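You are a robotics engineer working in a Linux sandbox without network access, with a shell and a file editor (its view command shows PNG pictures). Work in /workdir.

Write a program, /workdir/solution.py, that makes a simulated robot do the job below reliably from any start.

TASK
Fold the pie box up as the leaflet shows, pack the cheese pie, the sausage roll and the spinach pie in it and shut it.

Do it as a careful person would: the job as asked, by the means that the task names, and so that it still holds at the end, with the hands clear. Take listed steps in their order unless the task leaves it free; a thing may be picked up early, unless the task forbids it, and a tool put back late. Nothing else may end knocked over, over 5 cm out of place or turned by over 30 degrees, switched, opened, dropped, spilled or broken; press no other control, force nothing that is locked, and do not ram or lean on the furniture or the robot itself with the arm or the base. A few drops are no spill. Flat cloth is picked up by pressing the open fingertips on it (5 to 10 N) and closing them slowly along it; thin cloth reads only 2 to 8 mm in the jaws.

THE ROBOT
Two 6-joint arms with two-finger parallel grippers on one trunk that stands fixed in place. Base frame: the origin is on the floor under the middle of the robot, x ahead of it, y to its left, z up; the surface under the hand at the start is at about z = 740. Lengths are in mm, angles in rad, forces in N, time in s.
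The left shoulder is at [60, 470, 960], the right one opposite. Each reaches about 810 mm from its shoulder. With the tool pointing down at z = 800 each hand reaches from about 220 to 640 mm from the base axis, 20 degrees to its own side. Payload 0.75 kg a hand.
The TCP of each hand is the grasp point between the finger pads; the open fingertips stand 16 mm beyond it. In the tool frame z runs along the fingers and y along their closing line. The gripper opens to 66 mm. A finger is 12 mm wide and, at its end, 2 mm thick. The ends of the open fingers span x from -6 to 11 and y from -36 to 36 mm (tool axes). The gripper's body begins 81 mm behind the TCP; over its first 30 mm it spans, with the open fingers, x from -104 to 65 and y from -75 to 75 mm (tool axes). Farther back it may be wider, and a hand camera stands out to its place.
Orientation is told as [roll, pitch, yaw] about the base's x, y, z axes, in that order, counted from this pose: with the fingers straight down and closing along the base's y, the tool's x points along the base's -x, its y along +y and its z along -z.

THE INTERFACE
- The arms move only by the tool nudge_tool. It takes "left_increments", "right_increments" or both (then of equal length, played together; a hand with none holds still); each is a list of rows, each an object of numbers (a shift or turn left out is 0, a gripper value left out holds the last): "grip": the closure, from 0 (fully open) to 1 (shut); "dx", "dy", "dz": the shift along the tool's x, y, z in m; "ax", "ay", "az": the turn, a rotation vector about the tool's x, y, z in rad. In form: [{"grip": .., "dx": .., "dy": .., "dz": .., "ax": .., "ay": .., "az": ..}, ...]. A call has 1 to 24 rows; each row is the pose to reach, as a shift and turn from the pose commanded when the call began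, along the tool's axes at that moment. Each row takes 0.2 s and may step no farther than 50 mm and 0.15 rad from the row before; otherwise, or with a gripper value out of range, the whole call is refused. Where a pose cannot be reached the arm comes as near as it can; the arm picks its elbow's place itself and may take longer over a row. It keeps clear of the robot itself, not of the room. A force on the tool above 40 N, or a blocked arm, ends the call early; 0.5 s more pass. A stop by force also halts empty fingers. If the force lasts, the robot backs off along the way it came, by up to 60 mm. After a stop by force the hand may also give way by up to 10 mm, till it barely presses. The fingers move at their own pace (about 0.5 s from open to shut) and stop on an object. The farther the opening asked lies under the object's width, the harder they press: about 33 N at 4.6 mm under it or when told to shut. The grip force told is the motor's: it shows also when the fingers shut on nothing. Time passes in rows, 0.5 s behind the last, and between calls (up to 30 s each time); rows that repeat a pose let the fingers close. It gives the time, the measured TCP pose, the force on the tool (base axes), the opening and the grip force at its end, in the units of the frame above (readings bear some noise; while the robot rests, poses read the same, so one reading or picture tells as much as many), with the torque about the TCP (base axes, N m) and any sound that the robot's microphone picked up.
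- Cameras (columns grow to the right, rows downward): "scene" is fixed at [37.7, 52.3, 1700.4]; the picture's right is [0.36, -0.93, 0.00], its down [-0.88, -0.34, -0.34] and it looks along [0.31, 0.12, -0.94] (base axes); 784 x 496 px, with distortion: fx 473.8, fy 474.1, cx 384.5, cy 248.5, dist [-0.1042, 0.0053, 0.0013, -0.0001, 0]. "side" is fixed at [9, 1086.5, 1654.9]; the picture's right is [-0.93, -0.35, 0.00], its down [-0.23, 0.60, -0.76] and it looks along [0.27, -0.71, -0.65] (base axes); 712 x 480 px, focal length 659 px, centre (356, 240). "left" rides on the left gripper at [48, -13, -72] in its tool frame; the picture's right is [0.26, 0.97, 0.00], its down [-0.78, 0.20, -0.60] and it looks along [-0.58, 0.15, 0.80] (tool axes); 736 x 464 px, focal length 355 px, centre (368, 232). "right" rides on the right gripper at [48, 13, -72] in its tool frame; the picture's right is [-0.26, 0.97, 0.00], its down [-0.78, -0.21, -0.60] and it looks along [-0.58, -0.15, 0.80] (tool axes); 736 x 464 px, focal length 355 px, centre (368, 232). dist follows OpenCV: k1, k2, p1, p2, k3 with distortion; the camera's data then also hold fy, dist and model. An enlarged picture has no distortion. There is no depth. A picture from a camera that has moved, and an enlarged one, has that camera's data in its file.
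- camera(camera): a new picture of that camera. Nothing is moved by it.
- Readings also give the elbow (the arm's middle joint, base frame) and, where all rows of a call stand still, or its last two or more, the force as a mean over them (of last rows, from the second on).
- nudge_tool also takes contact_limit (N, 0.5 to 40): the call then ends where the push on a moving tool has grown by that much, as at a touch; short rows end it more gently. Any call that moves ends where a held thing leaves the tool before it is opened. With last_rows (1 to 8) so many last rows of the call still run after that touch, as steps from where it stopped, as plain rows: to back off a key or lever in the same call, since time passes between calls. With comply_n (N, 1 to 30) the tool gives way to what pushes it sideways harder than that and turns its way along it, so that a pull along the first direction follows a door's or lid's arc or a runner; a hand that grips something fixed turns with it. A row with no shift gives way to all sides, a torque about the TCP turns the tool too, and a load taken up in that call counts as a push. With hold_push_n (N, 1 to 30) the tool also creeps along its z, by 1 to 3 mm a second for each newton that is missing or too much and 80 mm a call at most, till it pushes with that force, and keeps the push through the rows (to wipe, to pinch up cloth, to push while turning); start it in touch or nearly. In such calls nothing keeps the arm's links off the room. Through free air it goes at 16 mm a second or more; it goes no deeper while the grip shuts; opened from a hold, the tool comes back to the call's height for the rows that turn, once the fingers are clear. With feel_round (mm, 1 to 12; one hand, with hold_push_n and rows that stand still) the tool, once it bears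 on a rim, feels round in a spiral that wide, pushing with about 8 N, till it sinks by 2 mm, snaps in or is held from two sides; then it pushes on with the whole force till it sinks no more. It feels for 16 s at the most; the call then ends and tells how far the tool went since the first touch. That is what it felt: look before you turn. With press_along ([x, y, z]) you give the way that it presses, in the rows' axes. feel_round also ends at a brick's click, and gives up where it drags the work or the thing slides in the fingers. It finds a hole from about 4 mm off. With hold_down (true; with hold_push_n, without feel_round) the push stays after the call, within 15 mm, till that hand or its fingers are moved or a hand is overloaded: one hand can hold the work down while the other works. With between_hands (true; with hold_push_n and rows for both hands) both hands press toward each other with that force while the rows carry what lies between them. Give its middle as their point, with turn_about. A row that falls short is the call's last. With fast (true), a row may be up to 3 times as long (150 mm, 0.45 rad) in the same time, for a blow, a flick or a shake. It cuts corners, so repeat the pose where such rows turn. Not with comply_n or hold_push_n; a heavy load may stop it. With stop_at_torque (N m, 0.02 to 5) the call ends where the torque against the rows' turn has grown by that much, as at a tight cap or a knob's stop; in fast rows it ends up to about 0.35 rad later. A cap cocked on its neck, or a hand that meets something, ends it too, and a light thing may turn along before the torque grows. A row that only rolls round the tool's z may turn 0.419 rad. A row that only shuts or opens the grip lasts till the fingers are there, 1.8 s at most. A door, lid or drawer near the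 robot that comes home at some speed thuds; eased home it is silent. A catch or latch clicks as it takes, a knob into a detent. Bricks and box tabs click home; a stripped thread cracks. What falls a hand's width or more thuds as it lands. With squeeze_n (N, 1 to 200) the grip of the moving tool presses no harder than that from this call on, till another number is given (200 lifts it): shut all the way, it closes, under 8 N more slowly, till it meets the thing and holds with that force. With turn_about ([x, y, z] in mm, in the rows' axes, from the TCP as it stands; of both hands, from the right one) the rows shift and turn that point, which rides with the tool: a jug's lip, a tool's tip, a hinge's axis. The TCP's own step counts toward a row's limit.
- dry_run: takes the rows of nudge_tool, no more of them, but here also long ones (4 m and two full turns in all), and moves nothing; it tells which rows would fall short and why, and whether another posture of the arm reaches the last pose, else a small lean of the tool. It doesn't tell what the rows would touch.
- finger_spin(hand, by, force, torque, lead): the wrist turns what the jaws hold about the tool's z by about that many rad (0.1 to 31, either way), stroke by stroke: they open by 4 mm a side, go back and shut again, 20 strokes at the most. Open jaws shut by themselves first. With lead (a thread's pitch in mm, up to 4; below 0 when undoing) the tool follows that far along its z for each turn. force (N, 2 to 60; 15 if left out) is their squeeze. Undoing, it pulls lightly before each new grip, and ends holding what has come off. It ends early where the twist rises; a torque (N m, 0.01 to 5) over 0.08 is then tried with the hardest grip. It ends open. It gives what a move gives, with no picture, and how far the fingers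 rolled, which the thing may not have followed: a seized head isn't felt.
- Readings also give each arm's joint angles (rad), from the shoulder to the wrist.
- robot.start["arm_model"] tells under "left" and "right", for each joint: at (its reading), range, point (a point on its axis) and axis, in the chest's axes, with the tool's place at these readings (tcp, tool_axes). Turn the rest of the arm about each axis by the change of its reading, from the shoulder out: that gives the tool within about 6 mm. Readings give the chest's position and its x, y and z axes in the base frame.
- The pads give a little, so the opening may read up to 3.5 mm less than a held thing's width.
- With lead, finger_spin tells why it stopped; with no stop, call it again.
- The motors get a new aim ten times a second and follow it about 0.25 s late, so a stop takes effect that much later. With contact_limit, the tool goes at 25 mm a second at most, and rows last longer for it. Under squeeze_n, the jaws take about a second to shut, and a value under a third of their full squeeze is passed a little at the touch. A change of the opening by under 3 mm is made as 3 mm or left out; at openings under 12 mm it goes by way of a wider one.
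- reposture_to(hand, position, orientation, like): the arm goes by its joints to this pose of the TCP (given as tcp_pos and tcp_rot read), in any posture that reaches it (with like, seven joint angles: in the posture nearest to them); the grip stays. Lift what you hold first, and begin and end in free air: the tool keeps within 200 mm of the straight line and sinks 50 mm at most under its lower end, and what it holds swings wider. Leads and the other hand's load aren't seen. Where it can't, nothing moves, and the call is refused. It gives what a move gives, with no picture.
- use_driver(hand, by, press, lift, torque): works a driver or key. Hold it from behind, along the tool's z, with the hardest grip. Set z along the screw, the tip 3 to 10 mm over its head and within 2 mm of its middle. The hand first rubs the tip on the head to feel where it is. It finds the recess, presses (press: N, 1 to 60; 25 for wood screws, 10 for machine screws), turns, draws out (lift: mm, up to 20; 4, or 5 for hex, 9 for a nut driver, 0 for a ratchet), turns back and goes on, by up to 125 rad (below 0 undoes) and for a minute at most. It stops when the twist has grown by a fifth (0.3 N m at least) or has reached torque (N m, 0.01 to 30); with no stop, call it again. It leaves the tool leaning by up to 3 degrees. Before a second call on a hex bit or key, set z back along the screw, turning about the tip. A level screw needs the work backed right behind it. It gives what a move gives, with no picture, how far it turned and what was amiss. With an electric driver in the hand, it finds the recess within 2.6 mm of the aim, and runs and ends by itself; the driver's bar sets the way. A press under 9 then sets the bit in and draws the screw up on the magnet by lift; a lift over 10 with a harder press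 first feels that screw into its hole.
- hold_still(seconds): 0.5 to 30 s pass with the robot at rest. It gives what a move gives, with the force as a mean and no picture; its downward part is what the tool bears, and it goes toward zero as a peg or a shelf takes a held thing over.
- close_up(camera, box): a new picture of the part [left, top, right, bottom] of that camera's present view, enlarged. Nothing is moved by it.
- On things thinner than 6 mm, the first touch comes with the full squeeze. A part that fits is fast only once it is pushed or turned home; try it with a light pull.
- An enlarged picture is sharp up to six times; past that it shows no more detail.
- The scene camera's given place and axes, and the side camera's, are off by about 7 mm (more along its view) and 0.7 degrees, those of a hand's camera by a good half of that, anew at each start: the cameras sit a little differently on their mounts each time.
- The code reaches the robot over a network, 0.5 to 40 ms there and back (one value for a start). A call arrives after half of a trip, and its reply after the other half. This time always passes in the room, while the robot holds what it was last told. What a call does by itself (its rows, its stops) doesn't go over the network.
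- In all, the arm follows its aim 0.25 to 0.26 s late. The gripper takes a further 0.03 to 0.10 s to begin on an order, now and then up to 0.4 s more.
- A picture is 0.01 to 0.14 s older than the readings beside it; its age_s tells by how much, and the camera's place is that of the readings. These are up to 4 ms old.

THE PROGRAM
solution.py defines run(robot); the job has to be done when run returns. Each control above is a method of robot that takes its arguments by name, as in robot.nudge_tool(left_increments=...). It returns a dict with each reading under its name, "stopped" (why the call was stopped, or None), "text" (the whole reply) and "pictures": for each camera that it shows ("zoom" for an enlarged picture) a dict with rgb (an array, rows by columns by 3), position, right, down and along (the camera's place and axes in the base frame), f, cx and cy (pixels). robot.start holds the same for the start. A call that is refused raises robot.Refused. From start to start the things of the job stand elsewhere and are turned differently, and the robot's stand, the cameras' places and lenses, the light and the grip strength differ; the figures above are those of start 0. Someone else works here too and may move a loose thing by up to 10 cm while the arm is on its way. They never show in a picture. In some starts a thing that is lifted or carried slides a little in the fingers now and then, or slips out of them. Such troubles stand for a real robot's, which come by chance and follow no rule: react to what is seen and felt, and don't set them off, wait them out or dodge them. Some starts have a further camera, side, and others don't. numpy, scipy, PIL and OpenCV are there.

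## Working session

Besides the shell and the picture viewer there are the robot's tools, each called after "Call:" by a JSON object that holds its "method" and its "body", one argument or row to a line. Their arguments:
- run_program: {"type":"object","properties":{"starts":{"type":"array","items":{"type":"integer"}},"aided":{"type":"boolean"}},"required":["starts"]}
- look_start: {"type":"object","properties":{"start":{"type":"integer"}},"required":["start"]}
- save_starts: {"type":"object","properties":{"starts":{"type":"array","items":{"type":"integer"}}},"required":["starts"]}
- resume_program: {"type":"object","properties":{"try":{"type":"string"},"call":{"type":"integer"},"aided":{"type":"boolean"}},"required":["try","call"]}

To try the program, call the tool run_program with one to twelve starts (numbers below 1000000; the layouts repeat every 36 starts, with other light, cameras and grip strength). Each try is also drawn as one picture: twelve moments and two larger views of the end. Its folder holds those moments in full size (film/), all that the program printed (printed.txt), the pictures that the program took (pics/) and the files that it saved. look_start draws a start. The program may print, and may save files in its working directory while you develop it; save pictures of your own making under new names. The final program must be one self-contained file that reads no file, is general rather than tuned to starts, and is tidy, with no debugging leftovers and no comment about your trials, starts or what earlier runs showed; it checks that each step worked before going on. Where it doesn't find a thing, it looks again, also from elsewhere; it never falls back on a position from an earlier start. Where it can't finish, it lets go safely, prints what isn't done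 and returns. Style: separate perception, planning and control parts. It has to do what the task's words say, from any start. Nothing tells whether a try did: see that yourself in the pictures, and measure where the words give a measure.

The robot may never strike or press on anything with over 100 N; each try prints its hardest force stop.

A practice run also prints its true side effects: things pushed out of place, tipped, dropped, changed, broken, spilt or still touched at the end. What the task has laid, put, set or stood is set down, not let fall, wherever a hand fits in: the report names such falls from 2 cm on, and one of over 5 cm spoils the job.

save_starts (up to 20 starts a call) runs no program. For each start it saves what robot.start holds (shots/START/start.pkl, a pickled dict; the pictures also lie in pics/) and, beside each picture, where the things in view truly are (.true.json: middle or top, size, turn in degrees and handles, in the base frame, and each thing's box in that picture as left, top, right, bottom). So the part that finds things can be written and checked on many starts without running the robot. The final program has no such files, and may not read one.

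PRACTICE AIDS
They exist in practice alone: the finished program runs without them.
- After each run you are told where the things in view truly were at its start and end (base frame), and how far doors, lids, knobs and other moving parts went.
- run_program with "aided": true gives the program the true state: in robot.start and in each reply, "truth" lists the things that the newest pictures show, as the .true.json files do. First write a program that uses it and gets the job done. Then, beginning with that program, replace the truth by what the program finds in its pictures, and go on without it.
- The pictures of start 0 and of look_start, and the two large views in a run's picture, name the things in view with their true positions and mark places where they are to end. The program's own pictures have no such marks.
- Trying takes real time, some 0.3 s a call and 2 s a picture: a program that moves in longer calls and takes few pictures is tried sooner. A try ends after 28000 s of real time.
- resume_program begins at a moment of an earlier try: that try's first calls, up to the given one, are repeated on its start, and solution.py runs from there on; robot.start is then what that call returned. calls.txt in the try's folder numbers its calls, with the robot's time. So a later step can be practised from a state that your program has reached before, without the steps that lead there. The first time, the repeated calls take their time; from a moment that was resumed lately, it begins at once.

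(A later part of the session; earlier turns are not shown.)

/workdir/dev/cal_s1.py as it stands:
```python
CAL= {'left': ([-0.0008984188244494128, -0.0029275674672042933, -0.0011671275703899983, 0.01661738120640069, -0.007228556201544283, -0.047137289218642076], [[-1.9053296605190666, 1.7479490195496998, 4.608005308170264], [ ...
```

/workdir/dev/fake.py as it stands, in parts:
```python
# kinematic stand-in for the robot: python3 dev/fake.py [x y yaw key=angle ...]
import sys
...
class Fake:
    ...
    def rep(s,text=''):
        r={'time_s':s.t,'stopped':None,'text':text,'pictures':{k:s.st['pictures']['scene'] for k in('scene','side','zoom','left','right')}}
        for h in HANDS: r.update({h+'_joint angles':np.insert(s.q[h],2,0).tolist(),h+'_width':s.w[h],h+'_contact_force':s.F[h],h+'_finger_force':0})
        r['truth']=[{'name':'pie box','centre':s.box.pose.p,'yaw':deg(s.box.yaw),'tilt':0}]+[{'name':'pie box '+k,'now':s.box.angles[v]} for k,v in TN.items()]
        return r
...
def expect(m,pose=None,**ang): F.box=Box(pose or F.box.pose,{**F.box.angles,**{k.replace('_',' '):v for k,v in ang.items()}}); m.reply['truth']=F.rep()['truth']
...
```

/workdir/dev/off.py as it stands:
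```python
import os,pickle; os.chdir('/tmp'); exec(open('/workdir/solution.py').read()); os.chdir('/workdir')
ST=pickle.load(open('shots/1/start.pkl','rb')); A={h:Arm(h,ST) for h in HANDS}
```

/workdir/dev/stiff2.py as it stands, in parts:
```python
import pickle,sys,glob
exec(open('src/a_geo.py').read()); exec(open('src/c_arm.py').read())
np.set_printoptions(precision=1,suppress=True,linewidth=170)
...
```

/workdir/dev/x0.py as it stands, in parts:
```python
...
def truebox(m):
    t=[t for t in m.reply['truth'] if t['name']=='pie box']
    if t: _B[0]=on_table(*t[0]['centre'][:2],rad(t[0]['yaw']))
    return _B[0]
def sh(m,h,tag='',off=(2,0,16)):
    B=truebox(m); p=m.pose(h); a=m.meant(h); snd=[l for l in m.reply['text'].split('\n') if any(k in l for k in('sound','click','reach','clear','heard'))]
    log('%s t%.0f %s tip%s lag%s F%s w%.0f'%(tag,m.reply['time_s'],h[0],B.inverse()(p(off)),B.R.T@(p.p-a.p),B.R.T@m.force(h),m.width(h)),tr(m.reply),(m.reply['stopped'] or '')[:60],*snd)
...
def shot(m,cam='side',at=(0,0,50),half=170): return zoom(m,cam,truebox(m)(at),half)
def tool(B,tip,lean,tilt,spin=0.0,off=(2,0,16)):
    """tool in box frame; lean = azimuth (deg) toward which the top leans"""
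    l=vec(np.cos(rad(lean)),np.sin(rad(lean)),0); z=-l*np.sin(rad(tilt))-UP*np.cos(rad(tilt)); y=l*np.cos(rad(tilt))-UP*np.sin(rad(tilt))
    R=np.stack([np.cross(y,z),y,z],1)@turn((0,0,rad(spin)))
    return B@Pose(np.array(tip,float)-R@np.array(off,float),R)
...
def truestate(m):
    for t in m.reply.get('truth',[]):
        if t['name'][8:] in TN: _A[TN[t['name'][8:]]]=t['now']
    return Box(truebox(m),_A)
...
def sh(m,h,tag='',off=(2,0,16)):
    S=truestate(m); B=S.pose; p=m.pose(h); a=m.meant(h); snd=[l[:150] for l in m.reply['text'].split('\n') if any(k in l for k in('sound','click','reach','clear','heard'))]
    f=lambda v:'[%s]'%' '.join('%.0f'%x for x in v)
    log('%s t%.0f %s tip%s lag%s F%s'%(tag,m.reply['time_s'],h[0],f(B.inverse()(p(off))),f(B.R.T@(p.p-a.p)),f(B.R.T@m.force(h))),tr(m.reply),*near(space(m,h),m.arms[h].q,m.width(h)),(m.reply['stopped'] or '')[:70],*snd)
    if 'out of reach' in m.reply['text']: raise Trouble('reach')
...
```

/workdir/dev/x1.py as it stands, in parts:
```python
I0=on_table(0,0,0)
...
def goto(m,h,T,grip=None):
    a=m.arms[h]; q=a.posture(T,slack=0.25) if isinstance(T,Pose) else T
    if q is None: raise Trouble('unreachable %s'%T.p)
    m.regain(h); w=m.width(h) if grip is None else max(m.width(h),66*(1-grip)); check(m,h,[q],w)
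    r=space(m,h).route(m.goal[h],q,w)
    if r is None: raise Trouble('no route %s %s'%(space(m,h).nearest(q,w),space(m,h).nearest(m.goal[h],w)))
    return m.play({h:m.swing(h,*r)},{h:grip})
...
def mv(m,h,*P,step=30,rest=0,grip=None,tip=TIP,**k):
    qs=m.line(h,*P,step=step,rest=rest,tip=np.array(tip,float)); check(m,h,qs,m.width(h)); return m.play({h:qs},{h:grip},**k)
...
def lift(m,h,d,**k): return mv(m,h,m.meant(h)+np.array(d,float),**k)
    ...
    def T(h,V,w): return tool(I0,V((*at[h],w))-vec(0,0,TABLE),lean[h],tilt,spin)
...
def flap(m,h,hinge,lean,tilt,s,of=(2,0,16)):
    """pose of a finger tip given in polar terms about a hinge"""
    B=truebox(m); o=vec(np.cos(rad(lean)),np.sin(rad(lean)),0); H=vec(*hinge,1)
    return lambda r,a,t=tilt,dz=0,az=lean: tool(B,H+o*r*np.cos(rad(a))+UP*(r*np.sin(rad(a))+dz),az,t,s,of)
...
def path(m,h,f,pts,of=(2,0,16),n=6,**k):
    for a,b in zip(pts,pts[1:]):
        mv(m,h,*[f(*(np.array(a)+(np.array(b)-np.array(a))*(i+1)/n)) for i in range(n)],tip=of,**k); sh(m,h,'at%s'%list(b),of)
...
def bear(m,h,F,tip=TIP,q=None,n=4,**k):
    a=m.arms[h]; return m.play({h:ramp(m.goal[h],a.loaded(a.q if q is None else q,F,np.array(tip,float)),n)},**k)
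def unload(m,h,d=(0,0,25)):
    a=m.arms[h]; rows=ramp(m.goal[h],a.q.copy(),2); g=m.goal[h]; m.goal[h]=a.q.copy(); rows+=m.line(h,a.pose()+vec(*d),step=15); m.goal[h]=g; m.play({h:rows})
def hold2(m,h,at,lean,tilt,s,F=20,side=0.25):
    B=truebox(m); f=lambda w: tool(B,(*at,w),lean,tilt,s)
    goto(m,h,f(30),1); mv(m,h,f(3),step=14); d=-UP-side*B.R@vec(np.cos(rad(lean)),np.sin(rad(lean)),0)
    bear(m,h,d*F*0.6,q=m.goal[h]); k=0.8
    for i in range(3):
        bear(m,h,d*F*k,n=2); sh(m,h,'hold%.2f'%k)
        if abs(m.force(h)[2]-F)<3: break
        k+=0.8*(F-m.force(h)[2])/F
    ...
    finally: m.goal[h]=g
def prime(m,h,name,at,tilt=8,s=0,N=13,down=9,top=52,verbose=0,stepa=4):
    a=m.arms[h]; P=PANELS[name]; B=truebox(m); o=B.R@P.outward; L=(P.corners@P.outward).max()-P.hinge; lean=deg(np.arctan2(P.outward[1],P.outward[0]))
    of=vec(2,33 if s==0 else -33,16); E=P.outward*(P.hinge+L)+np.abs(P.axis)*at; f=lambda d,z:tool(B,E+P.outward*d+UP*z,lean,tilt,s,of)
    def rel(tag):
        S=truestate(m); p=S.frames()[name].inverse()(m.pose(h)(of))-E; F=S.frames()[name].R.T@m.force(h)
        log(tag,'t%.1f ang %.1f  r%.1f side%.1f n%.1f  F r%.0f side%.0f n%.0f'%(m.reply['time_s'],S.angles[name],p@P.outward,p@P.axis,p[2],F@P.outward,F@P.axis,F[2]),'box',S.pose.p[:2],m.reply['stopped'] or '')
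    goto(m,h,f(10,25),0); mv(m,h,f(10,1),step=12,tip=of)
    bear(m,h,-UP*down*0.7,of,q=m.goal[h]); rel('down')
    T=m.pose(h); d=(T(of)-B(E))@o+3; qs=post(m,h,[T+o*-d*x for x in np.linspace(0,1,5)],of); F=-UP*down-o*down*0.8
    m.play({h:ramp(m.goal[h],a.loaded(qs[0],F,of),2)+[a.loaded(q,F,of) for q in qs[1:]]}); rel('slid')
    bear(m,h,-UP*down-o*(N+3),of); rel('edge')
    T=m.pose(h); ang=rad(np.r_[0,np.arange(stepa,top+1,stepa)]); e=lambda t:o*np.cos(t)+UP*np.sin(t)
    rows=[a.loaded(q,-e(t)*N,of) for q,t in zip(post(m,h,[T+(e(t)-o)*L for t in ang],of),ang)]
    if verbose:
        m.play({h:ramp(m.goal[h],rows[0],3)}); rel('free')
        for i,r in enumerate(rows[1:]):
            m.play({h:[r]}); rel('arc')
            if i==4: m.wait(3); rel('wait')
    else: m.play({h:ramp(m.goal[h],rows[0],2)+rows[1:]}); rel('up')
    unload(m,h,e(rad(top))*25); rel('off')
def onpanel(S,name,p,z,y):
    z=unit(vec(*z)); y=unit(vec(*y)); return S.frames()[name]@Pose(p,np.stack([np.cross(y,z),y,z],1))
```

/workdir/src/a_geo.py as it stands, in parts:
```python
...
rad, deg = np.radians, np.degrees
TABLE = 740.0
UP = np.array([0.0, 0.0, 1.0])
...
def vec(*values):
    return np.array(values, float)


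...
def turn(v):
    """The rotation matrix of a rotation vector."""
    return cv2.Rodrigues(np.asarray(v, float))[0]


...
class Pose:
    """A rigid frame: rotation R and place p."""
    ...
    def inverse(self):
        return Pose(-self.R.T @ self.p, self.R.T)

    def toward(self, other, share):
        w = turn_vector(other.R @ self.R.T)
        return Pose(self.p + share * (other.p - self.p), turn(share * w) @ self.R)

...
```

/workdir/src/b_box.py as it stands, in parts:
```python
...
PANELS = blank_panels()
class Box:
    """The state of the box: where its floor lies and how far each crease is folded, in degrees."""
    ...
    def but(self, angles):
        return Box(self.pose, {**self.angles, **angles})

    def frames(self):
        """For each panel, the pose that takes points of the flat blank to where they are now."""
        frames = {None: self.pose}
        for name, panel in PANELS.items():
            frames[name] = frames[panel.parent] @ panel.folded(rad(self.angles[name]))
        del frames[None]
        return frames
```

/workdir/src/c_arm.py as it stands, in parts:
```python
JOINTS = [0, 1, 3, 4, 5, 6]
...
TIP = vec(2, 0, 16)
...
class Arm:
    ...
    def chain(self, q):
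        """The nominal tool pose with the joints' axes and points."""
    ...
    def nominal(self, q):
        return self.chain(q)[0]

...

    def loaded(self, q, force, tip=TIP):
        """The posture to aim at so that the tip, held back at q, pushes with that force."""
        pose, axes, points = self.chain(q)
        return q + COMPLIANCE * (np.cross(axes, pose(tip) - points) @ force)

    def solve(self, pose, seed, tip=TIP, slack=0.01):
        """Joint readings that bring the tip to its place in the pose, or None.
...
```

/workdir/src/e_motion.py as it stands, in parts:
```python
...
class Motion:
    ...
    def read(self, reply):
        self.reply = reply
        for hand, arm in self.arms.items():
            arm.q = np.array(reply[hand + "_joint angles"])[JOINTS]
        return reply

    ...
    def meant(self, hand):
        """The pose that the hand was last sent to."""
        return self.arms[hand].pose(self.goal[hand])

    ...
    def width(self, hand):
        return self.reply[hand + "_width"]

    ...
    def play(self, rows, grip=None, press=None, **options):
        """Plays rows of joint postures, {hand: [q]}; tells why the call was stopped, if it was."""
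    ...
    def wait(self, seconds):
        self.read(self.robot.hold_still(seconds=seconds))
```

```bash
cd /workdir; W=120 ./lg
```

```text
runs/033_start1
hold0.80 t113 l tip[-32 40 2] lag[14 5 13] F[-1 6 22] box(387,182,-14) LT=0 
down t121.2 ang 0.0  r8.1 side1.9 n2.7  F r3 side1 n13 box [387. 182.] 
slid t122.9 ang 0.0  r0.6 side2.2 n3.2  F r21 side3 n17 box [387. 182.] 
edge t124.2 ang -0.0  r0.5 side2.2 n2.5  F r17 side-0 n10 box [387. 182.] 
free t125.4 ang -0.0  r0.3 side2.2 n3.1  F r7 side-1 n3 box [387. 182.] 
arc t126.1 ang 0.0  r0.9 side2.3 n2.5  F r5 side-2 n-0 box [387. 182.] 
arc t126.9 ang 0.0  r0.5 side2.1 n2.5  F r5 side-2 n-2 box [387. 182.] 
arc t127.6 ang 3.2  r0.6 side2.6 n2.6  F r11 side-0 n-2 box [387. 182.] 
arc t128.3 ang 5.2  r0.6 side2.6 n2.6  F r13 side-1 n-3 box [387. 182.] 
arc t129.1 ang 0.0  r-4.2 side5.9 n13.9  F r6 side1 n0 box [387. 182.] 
wait t132.6 ang 0.0  r-9.2 side14.0 n17.8  F r6 side1 n0 box [387. 182.] 
arc t133.3 ang 0.0  r-10.7 side13.9 n23.9  F r9 side2 n-0 box [387. 182.] 
arc t134.0 ang 0.0  r-10.5 side13.9 n24.2  F r4 side1 n0 box [387. 182.] 
arc t134.7 ang 0.0  r-11.7 side15.5 n29.3  F r11 side1 n1 box [387. 182.] 
arc t135.6 ang 0.0  r-13.1 side14.9 n30.6  F r6 side1 n0 box [387. 182.] 
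arc t136.4 ang 0.0  r-16.6 side13.5 n34.8  F r11 side2 n1 box [387. 182.] 
arc t137.3 ang 0.0  r-18.1 side13.9 n32.5  F r8 side2 n-1 box [387. 182.] 
arc t138.0 ang 0.0  r-22.0 side13.5 n34.8  F r-8 side-1 n-0 box [387. 182.] 
arc t138.8 ang 0.0  r-23.4 side12.6 n35.0  F r-6 side-1 n-1 box [387. 182.] 
off t140.1 ang 0.0  r-4.2 side13.4 n40.9  F r-11 side-3 n-2 box [387. 182.] 
hold0.80 t149 r tip[-19 -45 5] lag[11 19 42] F[0 -3 25] box(389,184,-14) LT=0 
down t152.6 ang 0.0  r11.1 side-0.2 n1.0  F r0 side-2 n14 box [389. 184.] 
slid t154.4 ang 0.0  r0.4 side-1.4 n1.1  F r9 side4 n1 box [389. 184.] 
edge t155.7 ang -0.0  r-0.7 side-1.6 n0.7  F r16 side3 n9 box [389. 184.] 
free t156.8 ang -0.0  r-0.7 side-1.8 n0.7  F r12 side-2 n1 box [389. 184.] 
arc t157.6 ang -0.0  r-0.6 side-1.0 n1.2  F r14 side1 n-3 box [389. 184.] 
arc t158.5 ang -0.0  r-1.0 side-1.3 n1.1  F r12 side2 n-3 box [389. 184.] 
arc t159.2 ang -0.0  r-0.9 side-1.7 n0.9  F r13 side2 n-2 box [389. 184.] 
arc t159.9 ang -0.0  r-1.2 side-2.4 n0.7  F r14 side3 n-3 box [389. 184.] 
arc t160.6 ang 2.2  r-1.1 side-2.2 n1.2  F r14 side3 n-3 box [389. 184.] 
wait t164.1 ang 2.5  r-1.1 side-3.1 n0.5  F r14 side2 n-2 box [389. 184.] 
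arc t164.9 ang 14.2  r-1.6 side-3.3 n0.8  F r13 side4 n-6 box [389. 184.] 
arc t165.6 ang 25.5  r-1.1 side-3.0 n1.1  F r13 side4 n-5 box [389. 184.] 
arc t166.3 ang 29.1  r-1.4 side-3.3 n1.6  F r11 side5 n-4 box [389. 184.] 
arc t167.0 ang 32.1  r-1.1 side-3.1 n1.9  F r12 side4 n-5 box [389. 184.] 
arc t167.7 ang 9.6  r-36.3 side-5.8 n27.1  F r1 side2 n-0 box [389. 184.] 
arc t168.4 ang 9.6  r-36.6 side-8.3 n26.8  F r0 side3 n-2 box [389. 184.] 
arc t169.2 ang 9.6  r-37.3 side-7.5 n29.3  F r2 side5 n-3 box [389. 184.] 
arc t169.9 ang 9.6  r-38.4 side-8.4 n31.9  F r-0 side4 n-3 box [389. 184.] 
off t171.2 ang 9.6  r-20.9 side-8.6 n46.7  F r-1 side-0 n-4 box [389. 184.] 
```

```bash
cd /workdir; python3 - <<'E'
s=open('src/e_motion.py').read()
s=s.replace('''            arm.q = np.array(reply[hand + "_joint angles"])[JOINTS]
''','''            arm.q = arm.refined(np.array(reply[hand + "_joint angles"])[JOINTS], reply[hand + "_tcp_pos"])
''')
open('src/e_motion.py','w').write(s)
s=open('src/c_arm.py').read()
s=s.replace('''    def loaded(''','''    def refined(self, q, place):
        """The coarse joint readings made to agree with the finer reading of the tool's place."""
        pose, axes, points = self.chain(q)
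        J = np.cross(axes, pose.p - points).T
        return q + J.T @ np.linalg.solve(J @ J.T + 3000 * np.eye(3), place - pose.p)

    def loaded(''')
open('src/c_arm.py','w').write(s)
s=open('dev/fake.py').read()
s=s.replace("h+'_width':s.w[h]","h+'_tcp_pos':s.A[h].nominal(s.q[h]).p,h+'_width':s.w[h]")
open('dev/fake.py','w').write(s)
s=open('dev/x1.py').read()
s=s.replace("verbose=0,stepa=4):","verbose=0,stepa=4,co=0,sq=0):")
s=s.replace("p=S.frames()[name].inverse()(m.pose(h)(of))-E;","p=S.frames()[name].inverse()(m.pose(h)(of*[1,m.width(h)/66,1]))-E;")
s=s.replace("""'box',S.pose.p[:2],m.reply['stopped'] or '')""","""'w%.1f g%.0f tilt%.0f'%(m.width(h),m.reply[h+'_finger_force'],deg(np.arcsin(-m.pose(h).R[:,2]@o))),S.pose.p[:2],m.reply['stopped'] or '')""")
s=s.replace("""bear(m,h,-UP*down-o*(N+3),of); rel('edge')
""","""bear(m,h,-UP*down-o*(N+3),of); rel('edge')
    if sq: m.play({h:[m.goal[h]]*3},{h:1},squeeze_n=sq); rel('squeeze'); of=of*[1,m.width(h)/66,1]; of0=of*[1,66/m.width(h),1]
""")
s=s.replace("p=S.frames()[name].inverse()(m.pose(h)(of*[1,m.width(h)/66,1]))-E;","p=S.frames()[name].inverse()(m.pose(h)((2,np.sign(of[1])*m.width(h)/2,16)))-E;")
s=s.replace("[T+(e(t)-o)*L for t in ang]","[Pose(T(of)+(e(t)-o)*L,turn(np.cross(o,UP)*t*co)@T.R)@Pose(-of) for t in ang]")
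s=s.replace("if i==4: m.wait(3); rel('wait')","if i==3: m.wait(3); rel('wait')")
s=s.replace("    unload(m,h,e(rad(top))*25); rel('off')","    if sq: m.play({h:[m.goal[h]]},{h:0},squeeze_n=200)\n    unload(m,h,e(rad(top))*25); rel('off')")
open('dev/x1.py','w').write(s)
E
cat > dev/e8.py <<'E'
def go(m):
    hold2(m,'left',(-35,40),90,25,0,F=24)
    prime(m,'right','front',-40,tilt=18,verbose=1,N=10,sq=8,stepa=7,top=56,co=0.15)
    unload(m,'left',(0,0,40)); lift(m,'right',(0,0,30))
    goto(m,'left',tool(truebox(m),(0,300,60),90,8,0),0)
    hold2(m,'right',(-20,-40),-90,38,0,F=24)
    prime(m,'left','tuck',0,verbose=1,N=8,co=0.8,stepa=7,top=56)
E
./mk dev/cal_s1.py dev/x1.py dev/e8.py; python3 dev/fake.py 387 182 -14
```

```text
Traceback (most recent call last):
  File "/workdir/dev/fake.py", line 47, in <module>
    run(F); print('\n'.join(l[:200] for l in _out[-int(os.environ.get('N',3)):]))
    ~~~^^^
  File "<string>", line 728, in run
  File "<string>", line 829, in go
  File "<string>", line 814, in prime
ZeroDivisionError: float division by zero
```

```bash
cd /workdir; sed -i 's/; of0=of\*\[1,66\/m.width(h),1\]//' dev/x1.py; ./mk dev/cal_s1.py dev/x1.py dev/e8.py; python3 dev/fake.py 387 182 -14
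```

```text
edge t17.8 ang 0.0  r-3.1 side17.4 n4.8  F r0 side0 n0 w66.0 g0 tilt17 [387. 182.] 
squeeze t18.9 ang 0.0  r-34.6 side17.5 n14.5  F r0 side0 n0 w0.0 g0 tilt17 [387. 182.] 
TROUBLE the right hand cannot reach [310. 119. 807.]
```

Call:
{"method": "resume_program", "body": {
  "try": "runs/024_start1",
  "call": 47,
  "aided": true
}}

```text
start 1: the program ran to its end; ended at 130 s after 14 calls; force stops 0; side effects: pie box is still touched; pie box front is still touched; picture: runs/034_start1/film.png
truly, at the start (base frame, mm): pie box middle [371.0, 172.0, 741.0], turned -96.0 degrees; cheese pie middle [526.0, -306.0, 754.0], turned 54.0 degrees; pie box inside top [375.0, 171.0, 742.0], turned -96.0 degrees; sausage roll middle [455.0, -255.0, 755.0], turned 54.0 degrees; spinach pie middle [383.0, -203.0, 754.0], turned 54.0 degrees; pastry tray middle [455.0, -255.0, 744.0], turned 54.0 degrees; pie box front wall middle [281.0, 181.0, 741.0], turned to 0.0 degrees (shut 90.0, open 0.0); pie box right front ear middle [271.0, 67.0, 741.0], turned to -0.0 degrees (shut 90.0, open 0.0); pie box right outer wall middle [359.0, 49.0, 741.0], turned to -0.0 degrees (shut 90.0, open 0.0); pie box right wall top middle [356.0, 15.0, 741.0], turned to 0.0 degrees (shut 90.0, open 0.0); pie box back wall middle [461.0, 163.0, 741.0], turned to -0.0 degrees (shut 90.0, open 0.0); pie box right back ear middle [448.0, 49.0, 741.0], turned to 0.0 degrees (shut 90.0, open 0.0); pie box right inner wall middle [352.0, -18.0, 741.0], turned to 0.0 degrees (shut 90.0, open 0.0); pie box left front ear middle [294.0, 294.0, 741.0], turned to -0.0 degrees (shut 90.0, open 0.0); pie box left outer wall middle [383.0, 294.0, 741.0], turned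 to -0.0 degrees (shut 90.0, open 0.0); pie box left back ear middle [471.0, 277.0, 741.0], turned to 0.0 degrees (shut 90.0, open 0.0)
truly, at the end (base frame, mm): pie box middle [387.0, 182.0, 741.0], turned -14.0 degrees; cheese pie middle [526.0, -306.0, 754.0], turned 54.0 degrees; pie box inside top [388.0, 186.0, 742.0], turned -14.0 degrees; sausage roll middle [455.0, -255.0, 755.0], turned 54.0 degrees; spinach pie middle [383.0, -203.0, 754.0], turned 54.0 degrees; pie box front wall middle [365.0, 94.0, 741.0], turned to 0.0 degrees (shut 90.0, open 0.0); pie box back wall middle [409.0, 270.0, 741.0], turned to 0.0 degrees (shut 90.0, open 0.0); pie box left front ear middle [255.0, 123.0, 741.0], turned to 0.1 degrees (shut 90.0, open 0.0); pie box left back ear middle [298.0, 296.0, 741.0], turned to 0.1 degrees (shut 90.0, open 0.0); pie box left outer wall middle [268.0, 212.0, 741.0], turned to 0.0 degrees (shut 90.0, open 0.0); pie box lid middle [431.0, 356.0, 741.0], turned to -0.0 degrees (shut 90.0, open 0.0); pie box left wall top middle [235.0, 220.0, 741.0], turned to 0.6 degrees (shut 90.0, open 0.0); pie box right back ear middle [520.0, 240.0, 741.0], turned to 0.1 degrees (shut 90.0, open 0.0); pie box left lid wing middle [328.0, 384.0, 741.0], turned to 0.1 degrees (shut 90.0, open 0.0); pie box right front ear middle [477.0, 68.0, 741.0], turned to 0.1 degrees (shut 90.0, open 0.0); pie box right outer wall middle [507.0, 152.0, 741.0], turned to 0.0 degrees (shut 90.0, open 0.0)
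truly, parts that move: pie box front wall turns from 90 (shut) to 0 (open) degrees: 0 at the start, 0 to 0 on the way, 0 at the end; pie box right front ear turns from 90 (shut) to 0 (open) degrees: -0 at the start, -0 to 0.1 on the way, 0.1 at the end; pie box right outer wall turns from 90 (shut) to 0 (open) degrees: -0 at the start, -0 to -0 on the way, 0 at the end; pie box right wall top turns from 90 (shut) to 0 (open) degrees: 0 at the start, 0 to 0 on the way, 0 at the end; pie box back wall turns from 90 (shut) to 0 (open) degrees: -0 at the start, -0 to -0 on the way, 0 at the end; pie box right back ear turns from 90 (shut) to 0 (open) degrees: 0 at the start, 0 to 0.1 on the way, 0.1 at the end; pie box right inner wall turns from 90 (shut) to 0 (open) degrees: 0 at the start, 0 to 0 on the way, 0 at the end; pie box left front ear turns from 90 (shut) to 0 (open) degrees: -0 at the start, -0 to 0.1 on the way, 0.1 at the end
```

```bash
cd /workdir; W=140 ./lg
```

```text
runs/034_start1
hold0.80 t113 l tip[-31 41 2] lag[14 5 13] F[-1 6 22] box(387,182,-14) LT=0 
down t121.0 ang 0.0  r9.9 side1.9 n3.3  F r4 side-1 n18 w65.9 g0 tilt18 [387. 181.] 
slid t122.8 ang -0.0  r-0.2 side1.8 n3.1  F r22 side3 n17 w65.9 g1 tilt17 [387. 181.] 
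edge t124.1 ang 0.0  r-0.2 side1.9 n3.1  F r22 side2 n8 w65.9 g0 tilt16 [387. 181.] 
squeeze t130.0 ang 0.0  r0.3 side1.9 n2.9  F r13 side-1 n11 w64.8 g5 tilt16 [387. 182.] 
TROUBLE the right hand cannot reach [324. 108. 796.]
```

```bash
cd /workdir; sed -i "s/-40,tilt=18,verbose=1,N=10,sq=8,stepa=7,top=56,co=0.15/-55,tilt=24,verbose=1,N=10,sq=8,stepa=7,top=49,co=0.1/" dev/e8.py; sed -i "s/m.play({h:\[m.goal\[h\]\]\*3},{h:1},squeeze_n=sq)/m.play({h:[m.goal[h]]},{h:1},squeeze_n=sq)/" dev/x1.py; ./mk dev/cal_s1.py dev/x1.py dev/e8.py
```

```text
(no output)
```

Call:
{"method": "resume_program", "body": {
  "try": "runs/024_start1",
  "call": 47,
  "aided": true
}}

```text
start 1: the program ran to its end; ended at 175 s after 50 calls; force stops 0; side effects: pie box is still touched; picture: runs/035_start1/film.png
truly, at the start (base frame, mm): pie box middle [371.0, 172.0, 741.0], turned -96.0 degrees; cheese pie middle [526.0, -306.0, 754.0], turned 54.0 degrees; pie box inside top [375.0, 171.0, 742.0], turned -96.0 degrees; sausage roll middle [455.0, -255.0, 755.0], turned 54.0 degrees; spinach pie middle [383.0, -203.0, 754.0], turned 54.0 degrees; pastry tray middle [455.0, -255.0, 744.0], turned 54.0 degrees; pie box front wall middle [281.0, 181.0, 741.0], turned to 0.0 degrees (shut 90.0, open 0.0); pie box right front ear middle [271.0, 67.0, 741.0], turned to -0.0 degrees (shut 90.0, open 0.0); pie box right outer wall middle [359.0, 49.0, 741.0], turned to -0.0 degrees (shut 90.0, open 0.0); pie box right wall top middle [356.0, 15.0, 741.0], turned to 0.0 degrees (shut 90.0, open 0.0); pie box back wall middle [461.0, 163.0, 741.0], turned to -0.0 degrees (shut 90.0, open 0.0); pie box right back ear middle [448.0, 49.0, 741.0], turned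 to 0.0 degrees (shut 90.0, open 0.0); pie box right inner wall middle [352.0, -18.0, 741.0], turned to 0.0 degrees (shut 90.0, open 0.0); pie box left front ear middle [294.0, 294.0, 741.0], turned to -0.0 degrees (shut 90.0, open 0.0); pie box left outer wall middle [383.0, 294.0, 741.0], turned to -0.0 degrees (shut 90.0, open 0.0); pie box left back ear middle [471.0, 277.0, 741.0], turned to 0.0 degrees (shut 90.0, open 0.0)
truly, at the end (base frame, mm): pie box middle [387.0, 184.0, 741.0], turned -14.0 degrees; cheese pie middle [526.0, -306.0, 754.0], turned 54.0 degrees; pie box inside top [388.0, 188.0, 742.0], turned -14.0 degrees; sausage roll middle [455.0, -255.0, 755.0], turned 54.0 degrees; spinach pie middle [383.0, -203.0, 754.0], turned 54.0 degrees; pie box front wall middle [365.0, 97.0, 741.0], turned to 0.9 degrees (shut 90.0, open 0.0); pie box tuck flap middle [452.0, 442.0, 743.0], turned to 3.5 degrees (shut 90.0, open 0.0); pie box lid middle [431.0, 359.0, 741.0], turned to -0.1 degrees (shut 90.0, open 0.0); pie box left front ear middle [254.0, 126.0, 741.0], turned to 0.1 degrees (shut 90.0, open 0.0); pie box left outer wall middle [267.0, 214.0, 741.0], turned to 0.0 degrees (shut 90.0, open 0.0); pie box left lid wing middle [328.0, 386.0, 741.0], turned to 0.1 degrees (shut 90.0, open 0.0); pie box right lid wing middle [534.0, 334.0, 741.0], turned to 0.0 degrees (shut 90.0, open 0.0); pie box right front ear middle [476.0, 70.0, 741.0], turned to 0.1 degrees (shut 90.0, open 0.0); pie box back wall middle [409.0, 272.0, 741.0], turned to 0.1 degrees (shut 90.0, open 0.0); pie box left wall top middle [234.0, 223.0, 741.0], turned to 0.6 degrees (shut 90.0, open 0.0); pie box right outer wall middle [506.0, 154.0, 741.0], turned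 to 0.0 degrees (shut 90.0, open 0.0)
truly, parts that move: pie box front wall turns from 90 (shut) to 0 (open) degrees: 0 at the start, 0 to 0.9 on the way, 0.9 at the end; pie box right front ear turns from 90 (shut) to 0 (open) degrees: -0 at the start, -0 to 0.1 on the way, 0.1 at the end; pie box right outer wall turns from 90 (shut) to 0 (open) degrees: -0 at the start, -0 to -0 on the way, 0 at the end; pie box right wall top turns from 90 (shut) to 0 (open) degrees: 0 at the start, 0 to 0 on the way, 0 at the end; pie box back wall turns from 90 (shut) to 0 (open) degrees: -0 at the start, -0 to 0.3 on the way, 0.1 at the end; pie box right back ear turns from 90 (shut) to 0 (open) degrees: 0 at the start, 0 to 0.1 on the way, 0.1 at the end; pie box right inner wall turns from 90 (shut) to 0 (open) degrees: 0 at the start, 0 to 0 on the way, 0 at the end; pie box left front ear turns from 90 (shut) to 0 (open) degrees: -0 at the start, -0 to 0.1 on the way, 0.1 at the end
```

```bash
cd /workdir; W=140 ./lg
```

```text
runs/035_start1
hold0.80 t113 l tip[-30 41 3] lag[14 5 13] F[1 5 21] box(386,182,-14) LT=0 
hold0.91 t114 l tip[-30 41 3] lag[16 5 14] F[0 4 25] box(386,182,-14) LT=0 
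down t122.1 ang 0.0  r8.9 side-1.2 n3.3  F r1 side-0 n16 w65.5 g0 tilt24 [386. 182.] 
slid t123.9 ang 0.0  r0.7 side-1.5 n3.4  F r20 side3 n17 w65.9 g0 tilt23 [386. 182.] 
edge t125.2 ang 0.0  r0.2 side-1.3 n3.4  F r9 side-2 n9 w65.9 g0 tilt23 [386. 182.] 
squeeze t131.2 ang 0.0  r-0.4 side-0.2 n3.1  F r15 side-1 n8 w61.8 g6 tilt23 [386. 182.] 
free t132.9 ang 0.0  r0.4 side-0.1 n3.2  F r14 side0 n1 w59.9 g5 tilt23 [386. 183.] 
arc t134.1 ang 0.9  r-13.4 side6.7 n15.7  F r4 side0 n-0 w47.7 g0 tilt24 [386. 183.] 
arc t134.9 ang 0.9  r-18.2 side6.7 n21.8  F r5 side0 n-1 w35.9 g0 tilt23 [386. 183.] 
arc t136.0 ang 0.9  r-29.8 side7.6 n33.1  F r4 side0 n0 w18.9 g0 tilt22 [386. 182.] 
arc t137.1 ang 0.9  r-39.2 side9.5 n40.0  F r9 side1 n1 w0.0 g0 tilt21 [386. 182.] 
wait t140.6 ang 0.9  r-40.1 side9.8 n40.2  F r3 side0 n1 w0.0 g0 tilt21 [386. 182.] 
arc t141.5 ang 0.9  r-40.4 side9.4 n43.3  F r9 side1 n1 w0.0 g0 tilt20 [386. 182.] 
arc t142.2 ang 0.9  r-44.3 side9.9 n45.5  F r9 side3 n1 w0.0 g0 tilt19 [386. 182.] 
arc t142.9 ang 0.9  r-48.8 side8.0 n48.5  F r11 side1 n0 w0.0 g0 tilt17 [386. 182.] 
off t146.2 ang 0.9  r1.6 side8.7 n42.2  F r-10 side-1 n-2 w65.9 g0 tilt16 [386. 182.] 
hold0.80 t155 r tip[-17 -40 5] lag[12 19 42] F[1 3 20] box(387,184,-14) FW=0 LT=0 
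hold0.92 t156 r tip[-16 -40 5] lag[14 22 49] F[3 3 25] box(387,184,-14) FW=0 LT=0 
down t159.5 ang 0.0  r9.0 side-1.6 n0.5  F r-0 side-3 n12 w65.9 g0 tilt8 [387. 184.] 
slid t161.3 ang 0.0  r3.3 side-1.6 n0.7  F r11 side2 n11 w65.9 g0 tilt8 [387. 185.] 
edge t162.6 ang 0.0  r2.9 side-1.7 n0.8  F r11 side0 n12 w65.9 g0 tilt8 [387. 185.] 
free t163.7 ang 0.0  r-1.0 side-0.9 n0.9  F r4 side-4 n1 w65.9 g0 tilt8 [387. 185.] 
arc t164.6 ang 0.0  r-1.1 side-0.7 n0.8  F r9 side5 n-3 w65.9 g1 tilt3 [387. 185.] 
arc t165.5 ang 1.6  r-0.9 side-0.7 n1.0  F r8 side5 n-4 w65.9 g0 tilt-3 [387. 185.] 
arc t166.2 ang 7.8  r-0.1 side-1.1 n0.7  F r8 side5 n-3 w65.9 g0 tilt-8 [387. 184.] 
arc t166.9 ang 13.7  r0.2 side-1.7 n0.5  F r8 side5 n-3 w65.9 g0 tilt-14 [387. 184.] 
wait t170.4 ang 13.9  r-0.1 side-2.3 n0.7  F r8 side6 n-4 w65.9 g0 tilt-14 [387. 184.] 
arc t171.1 ang 20.2  r0.4 side-2.5 n0.8  F r9 side2 n-1 w65.9 g0 tilt-20 [387. 184.] 
arc t171.8 ang 3.5  r-26.3 side-1.6 n32.2  F r2 side-4 n2 w65.9 g0 tilt-24 [387. 184.] 
arc t172.6 ang 3.5  r-28.2 side-2.5 n37.0  F r1 side-4 n2 w65.9 g0 tilt-30 [387. 184.] 
arc t173.4 ang 3.5  r-32.0 side-2.6 n41.9  F r1 side-4 n1 w65.9 g0 tilt-36 [387. 184.] 
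off t174.7 ang 3.5  r-18.0 side-3.6 n59.9  F r-1 side4 n-3 w65.9 g0 tilt-36 [387. 184.] 
```

```bash
cd /workdir
cat >> dev/x1.py <<'E'
def swingpanel(m,h,name,states,n=None,**k):
    """carry the pinched panel through box states"""
    g=states[0].frames()[name].inverse()@m.meant(h); P=[]
    for A,Bx in zip(states,states[1:]):
        c=int(max(abs(A.angles[x]-Bx.angles[x]) for x in PANELS)/5)+1
        for i in range(1,c+1): P.append(Box(A.pose.toward(Bx.pose,i/c),{x:A.angles[x]+(Bx.angles[x]-A.angles[x])*i/c for x in PANELS}).frames()[name]@g)
    return mv(m,h,*P,**k)
E
cat > dev/e8.py <<'E'
def go(m):
    goto(m,'left',tool(truebox(m),(0,300,60),90,8,0),0)
    hold2(m,'right',(-20,-100),-90,35,0,F=24)
    prime(m,'left','tuck',0,N=11,down=11,co=0.35,stepa=5,top=55,tilt=7); expect(m,tuck=20)
    of=vec(2,33,16); B=truebox(m); S=Box(B)
    mv(m,'left',tool(B,(0,310,25),90,30,0,of),tool(B,(0,305,4),90,60,0,of),tip=of); sh(m,'left','pre',of)
    mv(m,'left',tool(B,(0,276,1.5),90,60,0,of),step=10,tip=of); sh(m,'left','under',of)
    mv(m,'left',m.meant('left'),grip=1); sh(m,'left','shut'); shot(m,at=(0,200,30))
    st=[S.but(dict(back=2,lid=3,tuck=25)),S.but(dict(back=25,lid=5,tuck=12)),S.but(dict(back=60,lid=8,tuck=8)),S.but(dict(back=110,lid=10,tuck=5))]
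    for i in range(3): swingpanel(m,'left','tuck',st[i:i+2]); sh(m,'left','swing')
    shot(m,at=(0,0,120),half=220)
    swingpanel(m,'left','tuck',[st[3],st[2]]); sh(m,'left','back')
    mv(m,'left',m.meant('left'),grip=0); mv(m,'left',m.meant('left')@Pose((0,0,-45))); sh(m,'left','free'); shot(m,at=(0,100,100),half=220)
E
./mk dev/cal_s1.py dev/x1.py dev/e8.py; N=6 python3 dev/fake.py 387 182 -14
```

```text
shut t29 l tip[-0 257 31] lag[-0 -2 1] F[0 0 0] box(387,182,-14) TK=20 
swing t31 l tip[-1 233 107] lag[-1 -2 1] F[0 0 0] box(387,182,-14) TK=20 
swing t33 l tip[3 136 196] lag[3 -1 5] F[0 0 0] box(387,182,-14) TK=20 
swing t36 l tip[-0 -41 181] lag[-0 -2 -1] F[0 0 0] box(387,182,-14) TK=20 
back t38 l tip[-1 139 189] lag[-1 2 -2] F[0 0 0] box(387,182,-14) TK=20 
free t40 l tip[2 150 240] lag[1 2 5] F[0 0 0] box(387,182,-14) TK=20 
```

Call:
{"method": "resume_program", "body": {
  "try": "runs/024_start1",
  "call": 47,
  "aided": true
}}

```text
start 1: the program ran to its end; ended at 146 s after 29 calls; force stops 0; side effects: pie box front is still touched; picture: runs/036_start1/film.png
truly, at the start (base frame, mm): pie box middle [371.0, 172.0, 741.0], turned -96.0 degrees; cheese pie middle [526.0, -306.0, 754.0], turned 54.0 degrees; pie box inside top [375.0, 171.0, 742.0], turned -96.0 degrees; sausage roll middle [455.0, -255.0, 755.0], turned 54.0 degrees; spinach pie middle [383.0, -203.0, 754.0], turned 54.0 degrees; pastry tray middle [455.0, -255.0, 744.0], turned 54.0 degrees; pie box front wall middle [281.0, 181.0, 741.0], turned to 0.0 degrees (shut 90.0, open 0.0); pie box right front ear middle [271.0, 67.0, 741.0], turned to -0.0 degrees (shut 90.0, open 0.0); pie box right outer wall middle [359.0, 49.0, 741.0], turned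 to -0.0 degrees (shut 90.0, open 0.0); pie box right wall top middle [356.0, 15.0, 741.0], turned to 0.0 degrees (shut 90.0, open 0.0); pie box back wall middle [461.0, 163.0, 741.0], turned to -0.0 degrees (shut 90.0, open 0.0); pie box right back ear middle [448.0, 49.0, 741.0], turned to 0.0 degrees (shut 90.0, open 0.0); pie box right inner wall middle [352.0, -18.0, 741.0], turned to 0.0 degrees (shut 90.0, open 0.0); pie box left front ear middle [294.0, 294.0, 741.0], turned to -0.0 degrees (shut 90.0, open 0.0); pie box left outer wall middle [383.0, 294.0, 741.0], turned to -0.0 degrees (shut 90.0, open 0.0); pie box left back ear middle [471.0, 277.0, 741.0], turned to 0.0 degrees (shut 90.0, open 0.0)
truly, at the end (base frame, mm): pie box middle [387.0, 185.0, 741.0], turned -14.0 degrees; cheese pie middle [526.0, -306.0, 754.0], turned 54.0 degrees; pie box inside top [388.0, 188.0, 742.0], turned -14.0 degrees; sausage roll middle [455.0, -255.0, 755.0], turned 54.0 degrees; spinach pie middle [383.0, -203.0, 754.0], turned 54.0 degrees; pie box front wall middle [366.0, 97.0, 741.0], turned to 0.0 degrees (shut 90.0, open 0.0); pie box left front ear middle [255.0, 125.0, 741.0], turned to 0.1 degrees (shut 90.0, open 0.0); pie box tuck flap middle [433.0, 375.0, 895.0], turned to 17.4 degrees (shut 90.0, open 0.0); pie box right front ear middle [477.0, 71.0, 741.0], turned to 0.1 degrees (shut 90.0, open 0.0); pie box left outer wall middle [267.0, 213.0, 741.0], turned to 0.1 degrees (shut 90.0, open 0.0); pie box lid middle [421.0, 324.0, 828.0], turned to 0.6 degrees (shut 90.0, open 0.0); pie box left wall top middle [234.0, 222.0, 741.0], turned to 0.6 degrees (shut 90.0, open 0.0); pie box right outer wall middle [506.0, 156.0, 741.0], turned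 to 0.1 degrees (shut 90.0, open 0.0); pie box right lid wing middle [524.0, 300.0, 829.0], turned to 0.0 degrees (shut 90.0, open 0.0); pie box back wall middle [406.0, 263.0, 764.0], turned to 45.4 degrees (shut 90.0, open 0.0); pie box left lid wing middle [317.0, 350.0, 829.0], turned to 0.1 degrees (shut 90.0, open 0.0)
truly, parts that move: pie box front wall turns from 90 (shut) to 0 (open) degrees: 0 at the start, 0 to 6 on the way, 0 at the end; pie box right front ear turns from 90 (shut) to 0 (open) degrees: -0 at the start, -0 to 0.1 on the way, 0.1 at the end; pie box right outer wall turns from 90 (shut) to 0 (open) degrees: -0 at the start, -0 to 0.1 on the way, 0.1 at the end; pie box right wall top turns from 90 (shut) to 0 (open) degrees: 0 at the start, 0 to 0 on the way, 0 at the end; pie box back wall turns from 90 (shut) to 0 (open) degrees: -0 at the start, -0.1 to 112.3 on the way, 45.4 at the end; pie box right back ear turns from 90 (shut) to 0 (open) degrees: 0 at the start, 0 to 0.1 on the way, 0.1 at the end; pie box right inner wall turns from 90 (shut) to 0 (open) degrees: 0 at the start, 0 to 0 on the way, 0 at the end; pie box left front ear turns from 90 (shut) to 0 (open) degrees: -0 at the start, -0 to 0.1 on the way, 0.1 at the end
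```

```bash
cd /workdir; W=170 ./lg
```

```text
runs/036_start1
hold0.80 t119 r tip[-21 -100 5] lag[11 17 34] F[1 -3 22] box(388,184,-14) LT=0 
down t122.5 ang 0.0  r10.8 side0.7 n0.5  F r2 side0 n12 w65.9 g0 tilt7 [388. 184.] 
slid t124.2 ang 0.0  r1.7 side0.4 n0.7  F r12 side2 n11 w65.9 g0 tilt7 [388. 184.] 
edge t125.5 ang 0.0  r-0.5 side0.1 n0.8  F r13 side-0 n12 w65.9 g0 tilt7 [388. 184.] 
up t128.6 ang 53.0  r-0.1 side-0.6 n1.2  F r10 side3 n-5 w65.9 g0 tilt-12 [388. 184.] 
off t130.0 ang 22.4  r12.2 side-1.3 n42.2  F r-1 side-0 n-3 w65.9 g0 tilt-12 [388. 184.] 
pre t133 l tip[0 306 3] lag[0 0 -1] F[-3 -3 2] box(388,184,-14) LT=0 TK=22 table/+knuckle:5 
under t134 l tip[1 291 3] lag[1 15 2] F[3 6 1] box(388,184,-14) LT=0 TK=22 table/+knuckle:5 
shut t135 l tip[2 259 30] lag[2 -1 -0] F[2 -0 1] box(388,184,-14) BW=2 LID=2 LT=0 TK=25 tuck/+finger:0 
swing t137 l tip[1 241 101] lag[-1 6 -5] F[5 7 -3] box(387,184,-14) TILT6 BW=10 FW=6 LID=9 LT=0 TK=16 
swing t139 l tip[0 141 191] lag[-1 3 -0] F[0 1 -1] box(387,184,-14) TILT1 BW=56 FW=1 LID=10 LT=0 TK=8 tuck/+finger:-2 
swing t142 l tip[2 -40 183] lag[1 -0 1] F[-4 4 1] box(387,185,-14) BW=112 LID=7 LT=0 TK=5 tuck/+finger:0 
back t144 l tip[0 138 192] lag[-1 2 1] F[1 1 2] box(387,185,-14) TILT1 BW=63 FW=0 LID=1 LT=0 TK=10 tuck/+finger:-2 
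free t146 l tip[-0 148 231] lag[-1 0 -3] F[-0 -1 -3] box(387,185,-14) BW=45 LID=0 LT=0 TK=17 
```

View /workdir/pics/m.png

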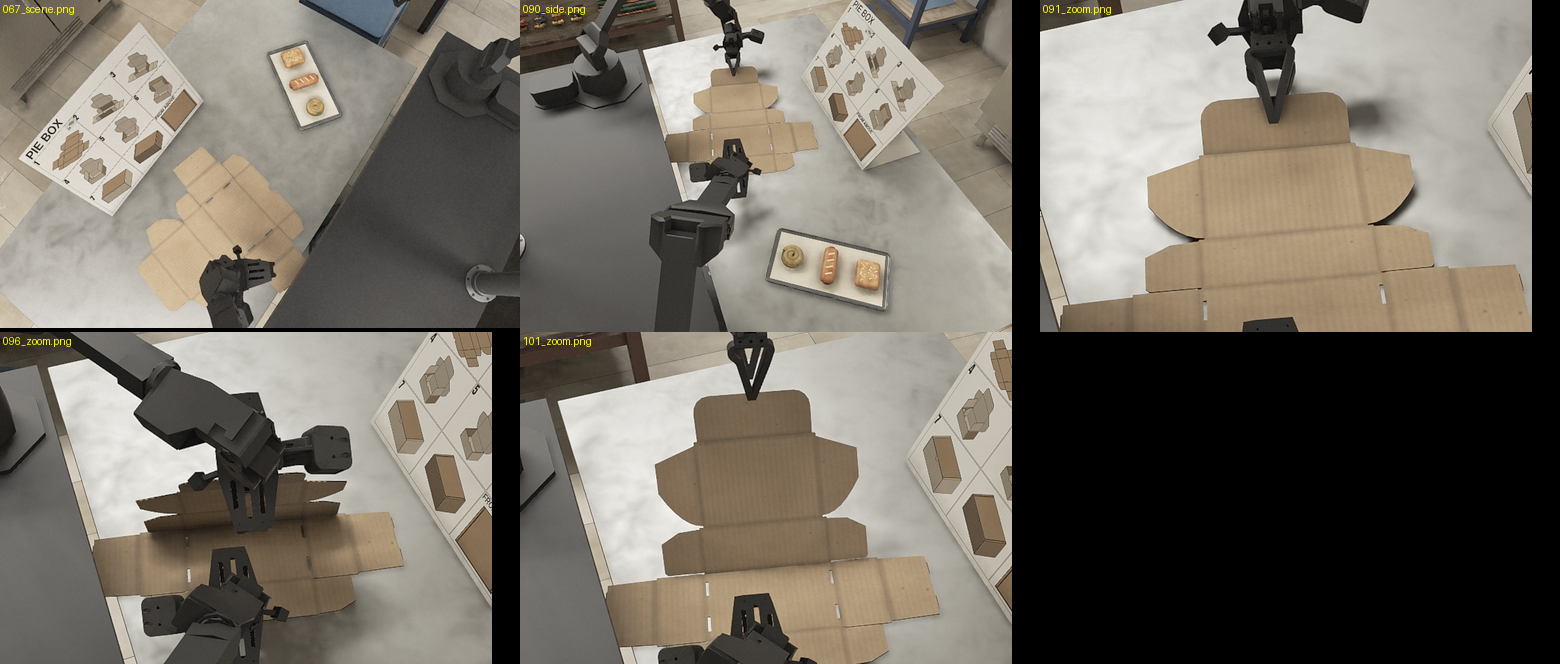

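```bash
cd /workdir; tail -2 runs/036_start1/calls.txt; cat > dev/e9.py <<'E'
def go(m):
    B=truebox(m); unload(m,'right',(0,0,30)); hold2(m,'right',(-20,-105),-90,40,0,F=10)
    goto(m,'left',tool(B,(0,280,25),90,46,0),1); sh(m,'left')
    f=flap(m,'left',(0,58.5),90,46,0)
    path(m,'left',f,[(222,6.5,46),(100,15,46),(55,40,46),(50,75,46),(48,108,46)],n=4)
    unload(m,'right',(0,-20,15)); lift(m,'right',(0,-170,40)); sh(m,'right')
    path(m,'left',f,[(48,108,46),(46,130,35),(45,150,25)],n=4); m.wait(10); sh(m,'left'); shot(m,at=(0,0,50),half=200)
    path(m,'left',f,[(45,150,25),(48,110,46),(52,70,46),(110,35,46)],n=4); expect(m,back=88,tuck=17)
    S=truestate(m); G=onpanel(S,'tuck',(0,290,1),(0,-1,0),(0,0,-1)); G=tool(I0,G(TIP)-vec(0,0,TABLE),90+deg(S.yaw),0,0)
    goto(m,'left',G+vec(0,0,45),0); mv(m,'left',G); mv(m,'left',G,grip=1); sh(m,'left','pinch')
    for a,b in((88,60),(60,40),(40,25)):
        swingpanel(m,'left','tuck',[S.but(dict(back=a)),S.but(dict(back=b))]); sh(m,'left','tip')
    shot(m,at=(0,0,50),half=200)
E
./mk dev/cal_s1.py dev/x1.py dev/e9.py; N=16 python3 dev/fake.py 387 185 -14 back=45 tuck=17
```

```text
75 146.4 s nudge_tool
76 146.4 s close_up
 t16 l tip[-3 280 21] lag[-3 -0 -4] F[0 0 0] box(387,185,-14) BW=45 TK=17 
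at[100, 15, 46] t18 l tip[-1 153 28] lag[-1 -2 1] F[0 0 0] box(387,185,-14) BW=45 TK=17 lid/rail:0 tuck/rail:0 
at[55, 40, 46] t20 l tip[-2 99 37] lag[-2 -2 1] F[0 0 0] box(387,185,-14) BW=45 TK=17 back/-finger:-2 lid/housing:-15 tuck/housing:-17 right_wing/housing:-9 
at[50, 75, 46] t21 l tip[-2 70 50] lag[-2 -2 1] F[0 0 0] box(387,185,-14) BW=45 TK=17 lid/wrist:-7 tuck/wrist:-25 right_wing/housing:0 
at[48, 108, 46] t22 l tip[-4 42 42] lag[-4 -2 -4] F[0 0 0] box(387,185,-14) BW=45 TK=17 lid/wrist:4 tuck/forearm:-12 
 t25 r tip[25 -294 57] lag[-0 -3 1] F[0 0 0] box(387,185,-14) BW=45 TK=17 
at[46, 130, 35] t27 l tip[5 27 40] lag[4 -2 4] F[0 0 0] box(387,185,-14) BW=45 TK=17 lid/rail:1 
at[45, 150, 25] t28 l tip[4 17 25] lag[3 -2 2] F[0 0 0] box(387,185,-14) BW=45 TK=17 
 t38 l tip[4 17 25] lag[3 -2 2] F[0 0 0] box(387,185,-14) BW=45 TK=17 
at[48, 110, 46] t39 l tip[-4 43 43] lag[-4 1 -4] F[0 0 0] box(387,185,-14) BW=45 TK=17 lid/wrist:3 tuck/wrist:-13 
at[52, 70, 46] t40 l tip[1 78 50] lag[1 2 0] F[0 0 0] box(387,185,-14) BW=45 TK=17 lid/wrist:-12 tuck/wrist:-31 right_wing/housing:-4 
at[110, 35, 46] t42 l tip[1 151 63] lag[1 2 -1] F[0 0 0] box(387,185,-14) BW=45 TK=17 lid/-knuckle:-7 tuck/-knuckle:-7 
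pinch t47 l tip[-4 54 210] lag[-2 -1 -5] F[0 0 0] box(387,185,-14) BW=88 TK=17 tuck/-finger:-2 
tip t49 l tip[-5 157 187] lag[-3 1 -5] F[0 0 0] box(387,185,-14) BW=88 TK=17 
tip t50 l tip[-0 217 147] lag[2 2 -0] F[0 0 0] box(387,185,-14) BW=88 TK=17 
tip t52 l tip[-1 250 101] lag[1 2 -1] F[0 0 0] box(387,185,-14) BW=88 TK=17 
```

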